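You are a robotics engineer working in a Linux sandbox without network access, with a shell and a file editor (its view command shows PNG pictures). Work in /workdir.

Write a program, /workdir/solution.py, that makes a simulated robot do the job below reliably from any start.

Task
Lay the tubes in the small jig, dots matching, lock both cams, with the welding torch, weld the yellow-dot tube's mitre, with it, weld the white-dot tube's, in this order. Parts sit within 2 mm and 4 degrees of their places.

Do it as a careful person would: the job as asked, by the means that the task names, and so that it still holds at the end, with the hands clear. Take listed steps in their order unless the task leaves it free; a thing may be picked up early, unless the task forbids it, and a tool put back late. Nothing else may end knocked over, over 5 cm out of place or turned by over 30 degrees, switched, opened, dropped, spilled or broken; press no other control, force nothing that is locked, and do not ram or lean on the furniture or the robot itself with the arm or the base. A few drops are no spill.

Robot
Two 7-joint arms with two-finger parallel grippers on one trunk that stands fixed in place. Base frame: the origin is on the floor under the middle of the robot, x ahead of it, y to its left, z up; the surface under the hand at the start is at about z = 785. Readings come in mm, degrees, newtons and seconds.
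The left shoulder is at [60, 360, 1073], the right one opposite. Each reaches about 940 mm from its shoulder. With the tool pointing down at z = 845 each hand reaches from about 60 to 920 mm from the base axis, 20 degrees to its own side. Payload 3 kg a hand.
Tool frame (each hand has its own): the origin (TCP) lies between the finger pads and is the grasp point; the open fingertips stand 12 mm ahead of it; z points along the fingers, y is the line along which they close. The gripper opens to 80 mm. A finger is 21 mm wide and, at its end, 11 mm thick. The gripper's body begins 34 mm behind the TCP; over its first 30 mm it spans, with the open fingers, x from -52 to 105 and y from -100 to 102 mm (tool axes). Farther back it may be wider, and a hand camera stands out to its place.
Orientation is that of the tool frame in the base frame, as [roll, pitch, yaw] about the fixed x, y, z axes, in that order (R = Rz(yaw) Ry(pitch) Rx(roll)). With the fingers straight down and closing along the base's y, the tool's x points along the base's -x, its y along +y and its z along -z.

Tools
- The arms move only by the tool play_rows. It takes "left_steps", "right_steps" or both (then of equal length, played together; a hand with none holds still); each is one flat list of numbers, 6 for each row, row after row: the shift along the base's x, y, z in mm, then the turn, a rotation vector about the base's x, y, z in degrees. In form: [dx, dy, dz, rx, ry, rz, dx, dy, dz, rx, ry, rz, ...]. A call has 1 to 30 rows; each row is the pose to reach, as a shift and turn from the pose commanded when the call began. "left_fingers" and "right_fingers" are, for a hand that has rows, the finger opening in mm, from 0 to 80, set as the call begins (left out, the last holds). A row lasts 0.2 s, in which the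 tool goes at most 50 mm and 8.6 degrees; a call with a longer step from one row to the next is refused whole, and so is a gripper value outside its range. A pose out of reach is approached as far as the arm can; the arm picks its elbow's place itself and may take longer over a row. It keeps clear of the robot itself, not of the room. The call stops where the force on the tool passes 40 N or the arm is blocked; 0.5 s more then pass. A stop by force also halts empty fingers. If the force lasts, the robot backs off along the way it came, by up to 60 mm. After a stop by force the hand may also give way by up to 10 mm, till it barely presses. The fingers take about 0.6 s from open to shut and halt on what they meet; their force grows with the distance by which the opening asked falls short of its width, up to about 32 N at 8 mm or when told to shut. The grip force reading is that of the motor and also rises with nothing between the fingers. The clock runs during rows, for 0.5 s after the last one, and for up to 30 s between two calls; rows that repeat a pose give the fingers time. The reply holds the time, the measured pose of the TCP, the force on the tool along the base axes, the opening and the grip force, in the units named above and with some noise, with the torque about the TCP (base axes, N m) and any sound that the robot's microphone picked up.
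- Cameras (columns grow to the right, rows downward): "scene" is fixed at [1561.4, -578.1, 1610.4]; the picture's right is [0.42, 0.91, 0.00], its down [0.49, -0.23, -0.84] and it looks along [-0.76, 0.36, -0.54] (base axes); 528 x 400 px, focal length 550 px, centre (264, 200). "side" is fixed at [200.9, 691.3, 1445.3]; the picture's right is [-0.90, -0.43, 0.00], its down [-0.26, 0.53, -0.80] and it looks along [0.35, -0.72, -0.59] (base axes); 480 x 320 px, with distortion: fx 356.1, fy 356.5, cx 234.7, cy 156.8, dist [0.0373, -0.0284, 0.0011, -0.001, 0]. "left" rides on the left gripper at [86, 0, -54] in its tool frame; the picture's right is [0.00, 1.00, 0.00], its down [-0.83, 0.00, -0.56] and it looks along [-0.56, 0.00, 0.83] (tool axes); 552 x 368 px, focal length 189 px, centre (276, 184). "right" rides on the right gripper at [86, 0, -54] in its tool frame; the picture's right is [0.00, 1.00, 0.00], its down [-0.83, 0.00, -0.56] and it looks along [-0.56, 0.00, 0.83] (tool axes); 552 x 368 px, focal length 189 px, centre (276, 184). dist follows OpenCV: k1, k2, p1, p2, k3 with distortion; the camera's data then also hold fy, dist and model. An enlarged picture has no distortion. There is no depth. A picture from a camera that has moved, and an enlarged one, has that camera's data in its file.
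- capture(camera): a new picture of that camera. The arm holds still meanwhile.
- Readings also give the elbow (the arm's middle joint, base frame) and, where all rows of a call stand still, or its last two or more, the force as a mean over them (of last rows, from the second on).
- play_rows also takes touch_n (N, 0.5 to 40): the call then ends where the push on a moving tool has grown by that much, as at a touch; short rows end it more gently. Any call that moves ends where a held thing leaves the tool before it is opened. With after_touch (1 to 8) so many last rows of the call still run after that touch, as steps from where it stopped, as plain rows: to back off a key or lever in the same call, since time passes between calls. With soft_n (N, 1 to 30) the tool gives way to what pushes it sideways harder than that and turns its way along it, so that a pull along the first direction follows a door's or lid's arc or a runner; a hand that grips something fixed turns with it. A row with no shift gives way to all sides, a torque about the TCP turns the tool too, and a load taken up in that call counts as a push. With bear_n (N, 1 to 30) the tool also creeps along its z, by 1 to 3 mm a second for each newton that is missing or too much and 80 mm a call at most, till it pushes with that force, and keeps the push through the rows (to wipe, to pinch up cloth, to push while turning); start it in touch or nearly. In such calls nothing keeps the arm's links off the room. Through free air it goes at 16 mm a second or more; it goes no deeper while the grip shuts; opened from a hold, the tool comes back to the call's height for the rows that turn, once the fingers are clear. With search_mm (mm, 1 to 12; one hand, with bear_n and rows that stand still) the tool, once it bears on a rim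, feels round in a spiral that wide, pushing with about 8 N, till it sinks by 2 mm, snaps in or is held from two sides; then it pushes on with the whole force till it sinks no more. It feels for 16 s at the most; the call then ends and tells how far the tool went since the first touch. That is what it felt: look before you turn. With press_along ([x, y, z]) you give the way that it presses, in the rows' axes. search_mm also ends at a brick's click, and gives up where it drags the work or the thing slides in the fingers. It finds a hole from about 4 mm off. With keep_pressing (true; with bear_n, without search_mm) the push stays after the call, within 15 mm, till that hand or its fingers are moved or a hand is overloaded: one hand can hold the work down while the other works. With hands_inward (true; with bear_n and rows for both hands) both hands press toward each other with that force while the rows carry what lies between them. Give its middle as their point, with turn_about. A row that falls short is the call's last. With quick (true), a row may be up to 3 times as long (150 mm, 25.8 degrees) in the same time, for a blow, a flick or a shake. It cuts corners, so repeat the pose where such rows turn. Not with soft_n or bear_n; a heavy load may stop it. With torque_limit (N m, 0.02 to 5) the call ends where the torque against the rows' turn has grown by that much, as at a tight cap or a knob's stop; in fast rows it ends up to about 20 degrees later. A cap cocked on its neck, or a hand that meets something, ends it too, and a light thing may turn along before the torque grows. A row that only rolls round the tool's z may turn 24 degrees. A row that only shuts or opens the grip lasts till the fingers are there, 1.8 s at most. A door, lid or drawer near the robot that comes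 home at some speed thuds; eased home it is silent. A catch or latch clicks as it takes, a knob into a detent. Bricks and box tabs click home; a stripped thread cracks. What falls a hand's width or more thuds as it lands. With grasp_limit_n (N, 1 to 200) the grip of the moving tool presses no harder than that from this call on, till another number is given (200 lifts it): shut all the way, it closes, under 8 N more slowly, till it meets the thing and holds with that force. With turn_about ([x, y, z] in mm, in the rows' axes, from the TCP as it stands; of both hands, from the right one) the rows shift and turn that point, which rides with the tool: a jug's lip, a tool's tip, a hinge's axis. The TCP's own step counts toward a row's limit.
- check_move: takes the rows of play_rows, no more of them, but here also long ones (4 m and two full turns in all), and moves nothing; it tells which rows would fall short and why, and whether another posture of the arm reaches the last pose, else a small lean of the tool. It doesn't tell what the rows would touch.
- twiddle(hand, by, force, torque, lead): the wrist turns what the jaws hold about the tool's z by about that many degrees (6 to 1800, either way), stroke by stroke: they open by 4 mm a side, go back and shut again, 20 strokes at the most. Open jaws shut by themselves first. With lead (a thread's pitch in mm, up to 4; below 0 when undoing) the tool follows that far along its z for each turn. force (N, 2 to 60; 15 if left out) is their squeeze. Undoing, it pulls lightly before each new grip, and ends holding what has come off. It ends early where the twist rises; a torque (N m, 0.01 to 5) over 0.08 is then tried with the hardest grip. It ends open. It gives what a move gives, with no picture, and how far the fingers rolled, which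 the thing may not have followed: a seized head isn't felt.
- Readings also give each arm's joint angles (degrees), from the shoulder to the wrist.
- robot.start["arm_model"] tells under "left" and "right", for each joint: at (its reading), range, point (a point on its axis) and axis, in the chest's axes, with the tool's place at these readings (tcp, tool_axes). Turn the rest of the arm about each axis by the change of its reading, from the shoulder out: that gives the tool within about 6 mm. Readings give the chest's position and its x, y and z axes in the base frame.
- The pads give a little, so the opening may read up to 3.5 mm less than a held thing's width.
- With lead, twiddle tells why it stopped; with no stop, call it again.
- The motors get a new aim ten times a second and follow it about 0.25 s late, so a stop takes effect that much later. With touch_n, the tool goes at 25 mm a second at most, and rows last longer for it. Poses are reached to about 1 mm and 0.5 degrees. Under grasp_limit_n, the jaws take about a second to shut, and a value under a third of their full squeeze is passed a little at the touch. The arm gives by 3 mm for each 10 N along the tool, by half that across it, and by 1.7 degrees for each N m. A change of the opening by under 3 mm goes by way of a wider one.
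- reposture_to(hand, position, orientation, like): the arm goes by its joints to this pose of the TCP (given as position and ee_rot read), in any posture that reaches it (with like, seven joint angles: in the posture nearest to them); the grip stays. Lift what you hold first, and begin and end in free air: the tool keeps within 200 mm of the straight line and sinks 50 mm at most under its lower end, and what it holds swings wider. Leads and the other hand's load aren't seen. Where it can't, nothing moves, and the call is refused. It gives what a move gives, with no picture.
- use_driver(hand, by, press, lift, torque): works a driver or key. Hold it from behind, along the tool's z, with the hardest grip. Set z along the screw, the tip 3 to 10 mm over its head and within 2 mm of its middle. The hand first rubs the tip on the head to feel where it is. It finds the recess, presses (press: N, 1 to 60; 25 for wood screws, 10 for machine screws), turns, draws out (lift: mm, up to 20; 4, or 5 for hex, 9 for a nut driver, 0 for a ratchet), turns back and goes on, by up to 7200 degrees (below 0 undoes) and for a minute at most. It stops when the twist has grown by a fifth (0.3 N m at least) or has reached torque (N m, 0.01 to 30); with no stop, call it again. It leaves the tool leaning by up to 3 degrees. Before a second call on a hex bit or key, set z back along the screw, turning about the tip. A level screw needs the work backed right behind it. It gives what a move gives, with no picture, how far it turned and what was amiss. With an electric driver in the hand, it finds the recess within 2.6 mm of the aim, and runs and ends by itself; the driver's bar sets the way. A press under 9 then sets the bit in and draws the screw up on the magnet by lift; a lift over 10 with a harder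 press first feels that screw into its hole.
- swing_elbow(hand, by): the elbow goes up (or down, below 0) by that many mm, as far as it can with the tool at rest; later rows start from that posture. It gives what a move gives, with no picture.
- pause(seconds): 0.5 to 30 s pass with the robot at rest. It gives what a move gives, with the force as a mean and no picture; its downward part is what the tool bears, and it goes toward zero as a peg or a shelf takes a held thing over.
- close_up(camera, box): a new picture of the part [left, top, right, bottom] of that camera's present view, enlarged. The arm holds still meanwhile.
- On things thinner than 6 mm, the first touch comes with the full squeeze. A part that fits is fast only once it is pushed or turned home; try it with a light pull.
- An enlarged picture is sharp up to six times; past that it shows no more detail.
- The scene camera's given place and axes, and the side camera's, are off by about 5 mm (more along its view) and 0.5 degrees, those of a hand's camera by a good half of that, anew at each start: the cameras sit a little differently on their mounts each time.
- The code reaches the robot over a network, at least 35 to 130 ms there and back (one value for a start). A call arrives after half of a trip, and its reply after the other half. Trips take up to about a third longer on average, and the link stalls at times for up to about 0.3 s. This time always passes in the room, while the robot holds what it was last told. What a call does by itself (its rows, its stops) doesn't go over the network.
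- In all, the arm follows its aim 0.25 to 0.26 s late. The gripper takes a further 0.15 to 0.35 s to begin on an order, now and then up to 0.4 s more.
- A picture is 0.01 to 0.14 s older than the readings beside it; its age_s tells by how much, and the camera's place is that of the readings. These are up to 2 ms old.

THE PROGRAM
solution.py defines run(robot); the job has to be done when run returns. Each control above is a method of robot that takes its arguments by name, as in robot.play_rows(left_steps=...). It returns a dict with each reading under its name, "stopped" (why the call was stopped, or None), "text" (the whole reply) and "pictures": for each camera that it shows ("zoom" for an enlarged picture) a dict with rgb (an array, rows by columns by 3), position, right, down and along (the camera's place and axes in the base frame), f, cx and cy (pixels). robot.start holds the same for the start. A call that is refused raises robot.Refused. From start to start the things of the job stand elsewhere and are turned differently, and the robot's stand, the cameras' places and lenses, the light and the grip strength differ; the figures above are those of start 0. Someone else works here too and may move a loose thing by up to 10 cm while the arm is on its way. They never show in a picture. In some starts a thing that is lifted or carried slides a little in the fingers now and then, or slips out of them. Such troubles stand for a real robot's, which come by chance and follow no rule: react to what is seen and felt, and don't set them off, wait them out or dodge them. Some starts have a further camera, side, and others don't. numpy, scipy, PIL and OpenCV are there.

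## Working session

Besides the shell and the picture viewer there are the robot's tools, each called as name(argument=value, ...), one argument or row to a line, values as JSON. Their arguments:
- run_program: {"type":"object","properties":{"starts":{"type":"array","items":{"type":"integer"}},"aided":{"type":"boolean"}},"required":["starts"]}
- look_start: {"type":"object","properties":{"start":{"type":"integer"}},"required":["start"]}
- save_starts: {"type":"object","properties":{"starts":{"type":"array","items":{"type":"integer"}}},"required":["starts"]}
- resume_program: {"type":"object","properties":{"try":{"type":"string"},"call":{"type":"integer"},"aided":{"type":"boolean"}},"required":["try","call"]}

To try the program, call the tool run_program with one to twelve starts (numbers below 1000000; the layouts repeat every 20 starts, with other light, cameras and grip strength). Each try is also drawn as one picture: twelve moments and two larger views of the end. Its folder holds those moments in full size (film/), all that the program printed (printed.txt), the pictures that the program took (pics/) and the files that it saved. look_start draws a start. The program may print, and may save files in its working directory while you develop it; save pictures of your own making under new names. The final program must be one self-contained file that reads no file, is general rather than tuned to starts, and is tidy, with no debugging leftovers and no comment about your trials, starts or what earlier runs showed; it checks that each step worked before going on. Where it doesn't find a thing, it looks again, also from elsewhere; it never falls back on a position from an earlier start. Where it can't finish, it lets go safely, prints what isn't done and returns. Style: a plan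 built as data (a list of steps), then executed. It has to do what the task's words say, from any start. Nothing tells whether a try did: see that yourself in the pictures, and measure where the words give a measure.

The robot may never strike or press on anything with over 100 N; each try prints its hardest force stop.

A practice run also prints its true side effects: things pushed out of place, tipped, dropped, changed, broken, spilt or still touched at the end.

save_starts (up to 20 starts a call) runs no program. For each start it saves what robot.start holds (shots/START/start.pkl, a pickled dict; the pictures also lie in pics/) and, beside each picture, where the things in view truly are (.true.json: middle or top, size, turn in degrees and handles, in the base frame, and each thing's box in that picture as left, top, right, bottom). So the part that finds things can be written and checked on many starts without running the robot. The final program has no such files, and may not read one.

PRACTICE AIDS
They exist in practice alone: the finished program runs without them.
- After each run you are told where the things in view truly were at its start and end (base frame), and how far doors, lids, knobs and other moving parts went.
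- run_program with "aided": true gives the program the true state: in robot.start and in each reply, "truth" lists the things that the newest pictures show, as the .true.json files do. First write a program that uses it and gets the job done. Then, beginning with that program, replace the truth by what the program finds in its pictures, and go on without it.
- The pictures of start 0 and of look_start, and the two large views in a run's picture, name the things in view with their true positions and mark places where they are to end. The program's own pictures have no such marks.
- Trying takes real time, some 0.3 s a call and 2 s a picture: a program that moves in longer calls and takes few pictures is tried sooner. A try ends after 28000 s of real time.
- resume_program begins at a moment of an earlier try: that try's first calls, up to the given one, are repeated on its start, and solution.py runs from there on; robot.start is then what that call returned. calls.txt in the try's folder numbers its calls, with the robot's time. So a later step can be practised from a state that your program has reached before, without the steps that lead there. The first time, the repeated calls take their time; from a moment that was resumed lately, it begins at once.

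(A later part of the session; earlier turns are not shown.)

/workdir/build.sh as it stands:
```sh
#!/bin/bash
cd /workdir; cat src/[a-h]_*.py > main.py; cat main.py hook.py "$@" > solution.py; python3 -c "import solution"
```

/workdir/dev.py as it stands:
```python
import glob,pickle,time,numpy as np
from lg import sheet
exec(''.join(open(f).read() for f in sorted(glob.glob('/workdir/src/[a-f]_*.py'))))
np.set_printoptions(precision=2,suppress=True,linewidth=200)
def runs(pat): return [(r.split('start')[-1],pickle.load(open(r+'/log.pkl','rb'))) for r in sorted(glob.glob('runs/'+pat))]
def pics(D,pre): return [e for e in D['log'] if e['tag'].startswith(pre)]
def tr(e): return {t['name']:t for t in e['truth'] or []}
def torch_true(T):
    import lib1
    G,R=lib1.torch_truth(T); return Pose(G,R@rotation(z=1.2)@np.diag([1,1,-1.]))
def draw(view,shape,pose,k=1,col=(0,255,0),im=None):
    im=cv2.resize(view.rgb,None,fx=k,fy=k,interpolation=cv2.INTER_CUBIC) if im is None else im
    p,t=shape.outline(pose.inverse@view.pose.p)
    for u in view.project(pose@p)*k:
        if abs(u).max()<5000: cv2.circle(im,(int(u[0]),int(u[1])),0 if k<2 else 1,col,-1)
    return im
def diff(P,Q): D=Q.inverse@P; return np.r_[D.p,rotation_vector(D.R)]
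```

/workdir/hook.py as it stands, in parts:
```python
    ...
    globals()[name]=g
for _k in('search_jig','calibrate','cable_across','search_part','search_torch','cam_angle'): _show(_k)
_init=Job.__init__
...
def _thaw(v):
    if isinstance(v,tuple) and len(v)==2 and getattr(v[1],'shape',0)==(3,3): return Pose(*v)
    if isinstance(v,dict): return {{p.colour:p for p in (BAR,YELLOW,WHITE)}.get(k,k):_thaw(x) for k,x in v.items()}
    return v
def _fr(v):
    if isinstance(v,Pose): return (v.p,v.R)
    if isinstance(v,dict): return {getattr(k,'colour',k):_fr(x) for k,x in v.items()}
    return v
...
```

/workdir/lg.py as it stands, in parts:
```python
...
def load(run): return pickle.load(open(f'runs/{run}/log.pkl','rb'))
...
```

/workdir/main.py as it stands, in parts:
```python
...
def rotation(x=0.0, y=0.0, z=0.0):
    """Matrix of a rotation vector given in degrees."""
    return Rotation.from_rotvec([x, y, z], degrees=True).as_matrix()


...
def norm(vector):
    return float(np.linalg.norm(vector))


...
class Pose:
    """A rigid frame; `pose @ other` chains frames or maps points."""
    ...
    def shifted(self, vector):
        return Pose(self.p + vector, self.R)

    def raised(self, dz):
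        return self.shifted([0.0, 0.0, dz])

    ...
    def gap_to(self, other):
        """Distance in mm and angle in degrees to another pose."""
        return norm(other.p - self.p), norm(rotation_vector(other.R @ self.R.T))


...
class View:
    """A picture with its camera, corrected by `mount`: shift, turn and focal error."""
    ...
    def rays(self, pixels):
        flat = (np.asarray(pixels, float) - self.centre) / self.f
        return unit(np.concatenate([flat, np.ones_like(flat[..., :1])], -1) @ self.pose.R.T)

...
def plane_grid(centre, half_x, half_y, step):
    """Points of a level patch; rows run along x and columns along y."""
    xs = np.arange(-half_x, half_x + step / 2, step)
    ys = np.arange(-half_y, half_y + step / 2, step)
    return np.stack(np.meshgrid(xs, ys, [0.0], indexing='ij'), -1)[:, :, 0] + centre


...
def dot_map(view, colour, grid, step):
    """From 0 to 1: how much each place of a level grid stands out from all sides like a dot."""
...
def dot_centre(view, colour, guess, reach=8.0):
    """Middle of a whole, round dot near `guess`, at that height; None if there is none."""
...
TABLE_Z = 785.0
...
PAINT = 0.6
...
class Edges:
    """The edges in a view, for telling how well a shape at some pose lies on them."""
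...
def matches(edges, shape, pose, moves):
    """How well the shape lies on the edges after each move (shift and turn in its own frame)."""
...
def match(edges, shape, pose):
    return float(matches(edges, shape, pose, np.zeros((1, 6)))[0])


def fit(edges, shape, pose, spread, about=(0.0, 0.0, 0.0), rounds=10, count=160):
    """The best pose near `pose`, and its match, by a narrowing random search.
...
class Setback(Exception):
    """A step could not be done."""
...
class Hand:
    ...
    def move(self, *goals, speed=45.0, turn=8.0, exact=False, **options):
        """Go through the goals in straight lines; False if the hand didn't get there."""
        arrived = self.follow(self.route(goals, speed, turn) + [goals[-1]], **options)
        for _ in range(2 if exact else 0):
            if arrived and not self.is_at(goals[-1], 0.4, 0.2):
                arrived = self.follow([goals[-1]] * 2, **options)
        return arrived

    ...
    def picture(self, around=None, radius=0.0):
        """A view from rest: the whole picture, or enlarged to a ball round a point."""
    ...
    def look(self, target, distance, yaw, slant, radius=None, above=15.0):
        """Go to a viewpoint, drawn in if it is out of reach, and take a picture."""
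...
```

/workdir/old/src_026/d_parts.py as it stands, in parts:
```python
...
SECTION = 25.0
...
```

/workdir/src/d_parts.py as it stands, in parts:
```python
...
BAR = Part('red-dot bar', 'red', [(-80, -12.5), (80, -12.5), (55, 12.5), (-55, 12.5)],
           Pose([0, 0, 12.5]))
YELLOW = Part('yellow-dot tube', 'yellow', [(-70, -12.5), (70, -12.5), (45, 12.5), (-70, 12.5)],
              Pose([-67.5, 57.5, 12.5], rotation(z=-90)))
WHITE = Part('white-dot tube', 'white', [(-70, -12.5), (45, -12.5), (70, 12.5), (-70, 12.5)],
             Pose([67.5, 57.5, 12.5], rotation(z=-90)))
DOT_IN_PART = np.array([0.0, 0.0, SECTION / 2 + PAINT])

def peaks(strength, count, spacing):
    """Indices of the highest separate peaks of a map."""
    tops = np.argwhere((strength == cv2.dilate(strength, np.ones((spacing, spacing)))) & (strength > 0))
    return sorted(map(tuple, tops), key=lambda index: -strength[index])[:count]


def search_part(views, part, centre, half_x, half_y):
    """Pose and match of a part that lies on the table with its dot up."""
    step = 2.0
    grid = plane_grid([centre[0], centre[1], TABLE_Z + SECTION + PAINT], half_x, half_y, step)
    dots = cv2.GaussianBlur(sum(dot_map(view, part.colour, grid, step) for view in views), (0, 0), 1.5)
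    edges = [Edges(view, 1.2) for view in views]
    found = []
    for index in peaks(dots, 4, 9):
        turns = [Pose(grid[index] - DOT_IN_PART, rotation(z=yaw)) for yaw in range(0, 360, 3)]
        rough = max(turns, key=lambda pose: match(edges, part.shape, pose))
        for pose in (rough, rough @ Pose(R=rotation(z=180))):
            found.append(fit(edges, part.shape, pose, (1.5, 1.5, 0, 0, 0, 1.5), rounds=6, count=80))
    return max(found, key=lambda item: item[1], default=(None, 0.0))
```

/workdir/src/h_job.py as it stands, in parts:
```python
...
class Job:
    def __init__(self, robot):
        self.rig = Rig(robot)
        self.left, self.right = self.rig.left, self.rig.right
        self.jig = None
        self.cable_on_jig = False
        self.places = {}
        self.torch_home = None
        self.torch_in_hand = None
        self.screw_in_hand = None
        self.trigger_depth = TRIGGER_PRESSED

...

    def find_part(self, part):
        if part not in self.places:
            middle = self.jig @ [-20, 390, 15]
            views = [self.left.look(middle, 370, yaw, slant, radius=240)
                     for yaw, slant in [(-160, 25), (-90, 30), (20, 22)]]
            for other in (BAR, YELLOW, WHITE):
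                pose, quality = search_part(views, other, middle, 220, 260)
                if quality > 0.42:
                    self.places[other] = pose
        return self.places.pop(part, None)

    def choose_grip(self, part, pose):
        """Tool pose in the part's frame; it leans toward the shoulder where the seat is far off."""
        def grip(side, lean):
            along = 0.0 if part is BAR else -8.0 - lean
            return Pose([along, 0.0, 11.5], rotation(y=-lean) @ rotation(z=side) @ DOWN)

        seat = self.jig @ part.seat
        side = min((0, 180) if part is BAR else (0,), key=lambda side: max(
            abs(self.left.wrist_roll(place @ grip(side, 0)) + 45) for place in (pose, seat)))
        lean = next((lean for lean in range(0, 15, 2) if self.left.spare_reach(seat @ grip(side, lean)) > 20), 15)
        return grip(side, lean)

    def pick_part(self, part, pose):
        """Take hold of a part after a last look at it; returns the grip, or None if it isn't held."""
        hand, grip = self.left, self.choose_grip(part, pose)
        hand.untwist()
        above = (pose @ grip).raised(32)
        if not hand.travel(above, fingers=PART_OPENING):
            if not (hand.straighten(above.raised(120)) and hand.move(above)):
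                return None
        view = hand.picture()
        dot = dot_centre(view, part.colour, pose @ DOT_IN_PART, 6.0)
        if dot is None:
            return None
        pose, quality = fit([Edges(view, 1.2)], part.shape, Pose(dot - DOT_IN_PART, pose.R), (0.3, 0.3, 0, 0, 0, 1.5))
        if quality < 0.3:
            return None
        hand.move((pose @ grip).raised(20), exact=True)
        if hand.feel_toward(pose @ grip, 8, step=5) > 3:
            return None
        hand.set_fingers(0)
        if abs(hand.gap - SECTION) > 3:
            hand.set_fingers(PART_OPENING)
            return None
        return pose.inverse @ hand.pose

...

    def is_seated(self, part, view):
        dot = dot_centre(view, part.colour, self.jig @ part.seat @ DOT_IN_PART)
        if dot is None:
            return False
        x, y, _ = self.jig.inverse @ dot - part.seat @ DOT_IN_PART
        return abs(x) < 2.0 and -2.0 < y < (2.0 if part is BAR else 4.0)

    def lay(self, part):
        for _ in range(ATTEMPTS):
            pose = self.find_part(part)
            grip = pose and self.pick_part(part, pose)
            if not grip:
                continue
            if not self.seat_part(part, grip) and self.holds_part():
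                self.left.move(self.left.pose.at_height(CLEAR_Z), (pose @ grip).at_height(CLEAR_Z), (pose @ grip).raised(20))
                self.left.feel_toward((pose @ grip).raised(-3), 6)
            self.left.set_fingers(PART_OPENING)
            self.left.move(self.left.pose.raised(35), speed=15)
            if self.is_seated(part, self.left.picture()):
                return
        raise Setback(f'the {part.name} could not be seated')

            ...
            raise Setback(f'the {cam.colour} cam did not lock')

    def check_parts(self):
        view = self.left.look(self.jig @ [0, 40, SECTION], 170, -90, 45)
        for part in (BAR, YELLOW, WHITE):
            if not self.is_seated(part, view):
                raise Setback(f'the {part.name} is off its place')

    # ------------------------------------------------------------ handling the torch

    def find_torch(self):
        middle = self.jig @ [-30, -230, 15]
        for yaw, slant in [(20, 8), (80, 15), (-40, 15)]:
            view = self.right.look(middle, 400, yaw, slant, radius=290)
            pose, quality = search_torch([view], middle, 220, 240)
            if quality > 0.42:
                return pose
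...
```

```bash
cd /workdir && python3 - <<'E'
s=open('src/d_parts.py').read()
i=s.index('def search_part')
s=s[:i]+'''def search_part(views, part, centre):
    """Pose of a part that lies with its dot up, flat on the table or else propped on something; or None."""
    step, edges = 2.0, [Edges(view, 1.2) for view in views]
    for heights, tilts, freedom in [([0], [0], 0), (range(0, 51, 5), range(-30, 31, 6), 1)]:
        dots = []
        for height in heights:
            grid = plane_grid([*centre[:2], TABLE_Z + SECTION + PAINT + height], 220, 260, step)
            strength = cv2.GaussianBlur(sum(dot_map(view, part.colour, grid, step) for view in views), (0, 0), 1.5)
            dots += [(strength[index], grid[index]) for index in peaks(strength, 4, 9) if strength[index] > 0.3]
        angles = list(product(range(0, 360, 3), tilts))
        turns = Rotation.from_euler('ZY', angles, degrees=True)
        moves, found = np.c_[-turns.apply(DOT_IN_PART), turns.as_rotvec(degrees=True)], []
        for _, dot in sorted(dots, key=lambda item: -item[0])[:4 + 8 * freedom]:
            best = moves[matches(edges, part.shape, Pose(dot), moves).argmax()]
            rough = Pose(dot + best[:3], rotation(*best[3:]))
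            spread = (1.5, 1.5, 2 * freedom, 6 * freedom, 3 * freedom, 1.5)
            found += [fit(edges, part.shape, rough @ Pose(R=rotation(z=flip)), spread, DOT_IN_PART, 6 + 6 * freedom)
                      for flip in (0, 180)]
        pose, quality = max(found, key=lambda item: item[1], default=(None, 0.0))
        if quality > 0.42:
            return pose
    return None


def sight_part(view, part, guess):
    """Pose of a part close to `guess`, by its dot or, where glare hides that, by its outline alone; or None."""
    dot = dot_centre(view, part.colour, guess @ DOT_IN_PART)
    if dot is None:
        pose, _ = fit([Edges(view, 3.0)], part.shape, guess, (2, 1.5, 0, 0, 0, 1))
        pose, quality = fit([Edges(view, 1.2)], part.shape, pose, (0.7, 0.5, 0, 0, 0, 0.5))
        return pose if quality > 0.45 else None
    guess = guess.shifted(dot - guess @ DOT_IN_PART)
    pose, quality = fit([Edges(view, 1.2)], part.shape, guess, (0, 0, 0, 0, 0, 1.5))
    return pose if quality > 0.25 else None
'''
open('src/d_parts.py','w').write(s)

s=open('src/h_job.py').read()
def sub(a,b,new):
    global s
    i=s.index(a); j=s.index(b,i)
    s=s[:i]+new+s[j:]
sub("    def find_part","    def choose_grip",'''    def find_part(self, part):
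        """Where a loose part lies: as seen earlier, else from a look over the table, else over the jig."""
        for spot in ([-20, 390, 15], [0, 130, 15]):
            if part not in self.places:
                middle = self.jig @ spot
                views = [self.left.look(middle, 370, yaw, slant, radius=240)
                         for yaw, slant in [(-160, 25), (-90, 30), (20, 22)]]
                found = {other: search_part(views, other, middle) for other in PARTS if other not in self.seated}
                self.places.update({other: pose for other, pose in found.items() if pose})
        return self.places.pop(part, None)

''')
sub("        view = hand.picture()\n        dot = dot_centre","        hand.move((pose @ grip).raised(20)",'''        pose = sight_part(hand.picture(), part, pose)
        if pose is None:
            return None
''')
sub("    def is_seated","    def lay",'''    def is_seated(self, part, view):
        seat = self.jig @ part.seat
        pose = sight_part(view, part, seat)
        if pose is None:
            return False
        x, y, _ = self.jig.inverse @ pose.p - part.seat.p
        return abs(x) < 2.0 and -2.0 < y < (2.0 if part is BAR else 4.5) and seat.gap_to(pose)[1] < 3

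''')
s=s.replace('''            if self.is_seated(part, self.left.picture()):
                return''','''            if self.is_seated(part, self.left.picture()):
                self.seated.add(part)
                return''')
s=s.replace("        self.places = {}\n","        self.places = {}\n        self.seated = set()\n")
sub("    def check_parts","    # ------------------------------------------------------------ handling the torch",'''    def check_parts(self):
        unseen = PARTS
        for yaw, slant in [(-90, 45), (-60, 25), (-125, 25)]:
            view = self.left.look(self.jig @ [0, 40, SECTION], 170, yaw, slant)
            unseen = [part for part in unseen if not self.is_seated(part, view)]
            if not unseen:
                return
        raise Setback(f'the {unseen[0].name} is off its place')

''')
open('src/h_job.py','w').write(s)
s=open('src/d_parts.py').read()
s=s.replace("DOT_IN_PART = np","PARTS = (BAR, YELLOW, WHITE)\nDOT_IN_PART = np")
open('src/d_parts.py','w').write(s)
s=open('hook.py').read()
s=s.replace("    if isinstance(v,dict): return {getattr(k","    if isinstance(v,set): return {k.colour for k in v}\n    if isinstance(v,dict): return {getattr(k")
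s=s.replace("    if isinstance(v,dict): return {{p.colour","    if isinstance(v,set): return {p for p in PARTS if p.colour in v}\n    if isinstance(v,dict): return {{p.colour")
s=s.replace("'search_part',","'search_part','sight_part',")
open('hook.py','w').write(s)
E
cat > t24.py <<'E'
from dev import *
import sys
NM={'red':'mitred bar','yellow':'yellow-dot tube','white':'white-dot tube'}
for r in sorted(glob.glob('runs/'+sys.argv[1])):
  if not glob.glob(r+'/log.pkl'): continue
  D=pickle.load(open(r+'/log.pkl','rb')); L=[e for e in D['log'] if 'find_part' in e['tag']]
  for k in range(0,len(L),3):
    es=L[k:k+3]; views=[View(e['pic'],e['mount']) for e in es]; J=Pose(*es[0]['jig'])
    ray=views[1].rays([276,184]); c=views[1].pose.p+ray*(810-views[1].pose.p[2])/ray[2]
    c=min([J@[-20,390,15],J@[0,130,15]],key=lambda m:norm(m-c))
    for part in PARTS:
        if len(sys.argv)>2 and part.colour not in es[0]['tag']: continue
        t0=time.time(); P=search_part(views,part,c); t=next((tr(e)[NM[part.colour]] for e in es if NM[part.colour] in tr(e)),None)
        print(r[5:],es[0]['n'],part.colour,'%.1fs'%(time.time()-t0),P and (P.p.round(1),Rotation.from_matrix(P.R).as_euler('ZYX',degrees=True).round(0),round(match([Edges(v,1.2) for v in views],part.shape,P),2)),t and (t['centre'],t['yaw'],t['tilt']))
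E
python3 t24.py '02[26]*' 2>&1 | sed 's/array//g'
```

```text
022_start5 30 red 0.6s (([548.2, 203.6, 797.5]), ([156.,   0.,   0.]), 0.7) ([549.0, 204.0, 797.0], 66.0, 0)
022_start5 30 yellow 0.6s (([653.2, 378.9, 797.5]), ([34.,  0.,  0.]), 0.66) ([653.0, 379.0, 797.0], 34.0, 0)
022_start5 30 white 2.0s (([514.2, 374.8, 797.5]), ([-80.,   0.,   0.]), 0.63) ([515.0, 375.0, 797.0], -80.0, 0)
022_start5 75 red 1.4s None ([615.0, -88.0, 807.0], -90.0, 0)
022_start5 75 yellow 0.5s (([599.3, 182.6, 797.5]), ([-34.,   0.,   0.]), 0.69) ([601.0, 183.0, 797.0], -34.0, 0)
022_start5 75 white 2.0s (([514.3, 374.8, 797.5]), ([-80.,   0.,   0.]), 0.62) ([515.0, 375.0, 797.0], -80.0, 0)
022_start5 87 red 1.3s None ([615.0, -88.0, 807.0], -90.0, 0)
022_start5 87 yellow 0.7s (([639.9, 255.6, 797.5]), ([-35.,   0.,   0.]), 0.64) ([641.0, 256.0, 797.0], -35.0, 0)
022_start5 87 white 2.0s (([514.3, 375. , 797.5]), ([-80.,   0.,   0.]), 0.62) ([515.0, 375.0, 797.0], -80.0, 0)
026_start13 30 red 0.6s (([473.3, 243.4, 797.5]), ([4., 0., 0.]), 0.61) ([474.0, 243.0, 797.0], -85.0, 0)
026_start13 30 yellow 0.6s (([540.2, 295.8, 797.5]), ([5., 0., 0.]), 0.62) ([541.0, 296.0, 797.0], 5.0, 0)
026_start13 30 white 1.7s (([489.5, 378.6, 797.5]), ([31.,  0.,  0.]), 0.57) ([489.0, 378.0, 797.0], 31.0, 0)
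026_start13 76 red 1.1s None ([565.0, -38.0, 807.0], -90.0, 0)
026_start13 76 yellow 0.6s (([540.7, 295.8, 797.5]), ([5., 0., 0.]), 0.6) ([541.0, 296.0, 797.0], 5.0, 0)
026_start13 76 white 2.0s (([489.2, 378.8, 797.5]), ([31.,  0.,  0.]), 0.55) ([489.0, 378.0, 797.0], 31.0, 0)
026_start14 30 red 0.7s (([557. ,  68.1, 797.5]), ([-174.,    0.,    0.]), 0.71) ([558.0, 69.0, 797.0], 96.0, 0)
026_start14 30 yellow 0.6s (([628.6, 190.2, 797.5]), ([-116.,    0.,    0.]), 0.64) ([629.0, 191.0, 797.0], -116.0, 0)
026_start14 30 white 1.9s (([540.5, 309. , 797.5]), ([-99.,   0.,   0.]), 0.6) ([541.0, 309.0, 797.0], -99.0, 0)
026_start14 65 red 1.4s None ([565.0, -187.0, 807.0], -90.0, 0)
026_start14 65 yellow 0.5s (([565. , 125. , 797.5]), ([-118.,    0.,    0.]), 0.62) ([567.0, 125.0, 797.0], -117.0, 0)
026_start14 65 white 1.7s (([540.5, 309. , 797.5]), ([-99.,   0.,   0.]), 0.6) ([541.0, 309.0, 797.0], -99.0, 0)
026_start3 30 red 0.6s (([681.8, 131.6, 797.5]), ([-24.,   0.,   0.]), 0.64) ([680.0, 133.0, 797.0], -114.0, 0)
026_start3 30 yellow 0.6s (([577.1,  51.8, 797.5]), ([-176.,    0.,    0.]), 0.67) ([576.0, 53.0, 797.0], -177.0, 0)
026_start3 30 white 2.6s (([630.1, 306.4, 797.5]), ([-77.,   0.,   0.]), 0.64) ([631.0, 307.0, 797.0], -77.0, 0)
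026_start3 82 red 1.2s None ([665.0, -188.0, 807.0], -90.0, 0)
026_start3 82 yellow 1.0s None ([597.0, -128.0, 807.0], -90.0, 0)
026_start3 82 white 1.9s (([579.8, 256.4, 797.5]), ([-79.,   0.,   0.]), 0.61) ([580.0, 256.0, 797.0], -79.0, 0)
026_start3 128 red 1.5s None ([665.0, -188.0, 807.0], -90.0, 0)
026_start3 128 yellow 1.5s None ([597.0, -128.0, 807.0], -90.0, 0)
026_start3 128 white 2.0s (([579.5, 253. , 797.5]), ([-79.,   0.,   0.]), 0.6) ([580.0, 253.0, 797.0], -79.0, 0)
026_start3 173 red 1.5s None ([665.0, -188.0, 807.0], -90.0, 0)
026_start3 173 yellow 1.5s None ([597.0, -128.0, 807.0], -90.0, 0)
026_start3 173 white 2.1s (([579.9, 256.4, 797.5]), ([-79.,   0.,   0.]), 0.6) ([580.0, 256.0, 797.0], -79.0, 0)
026_start4 43 red 0.6s (([610.1, 421. , 797.5]), ([50.,  0.,  0.]), 0.53) ([610.0, 421.0, 797.0], -41.0, 0)
026_start4 43 yellow 0.6s (([624.3, 266.2, 797.5]), ([2., 0., 0.]), 0.56) ([625.0, 266.0, 797.0], 2.0, 0)
026_start4 43 white 2.0s (([671.5, 312.3, 797.5]), ([-2.,  0.,  0.]), 0.57) ([672.0, 313.0, 797.0], -2.0, 0)
```

```bash
cd /workdir && printf '\nPLAN=PLAN[:6]\n' > x4.py && ./build.sh x4.py
```

```text
(no output)
```

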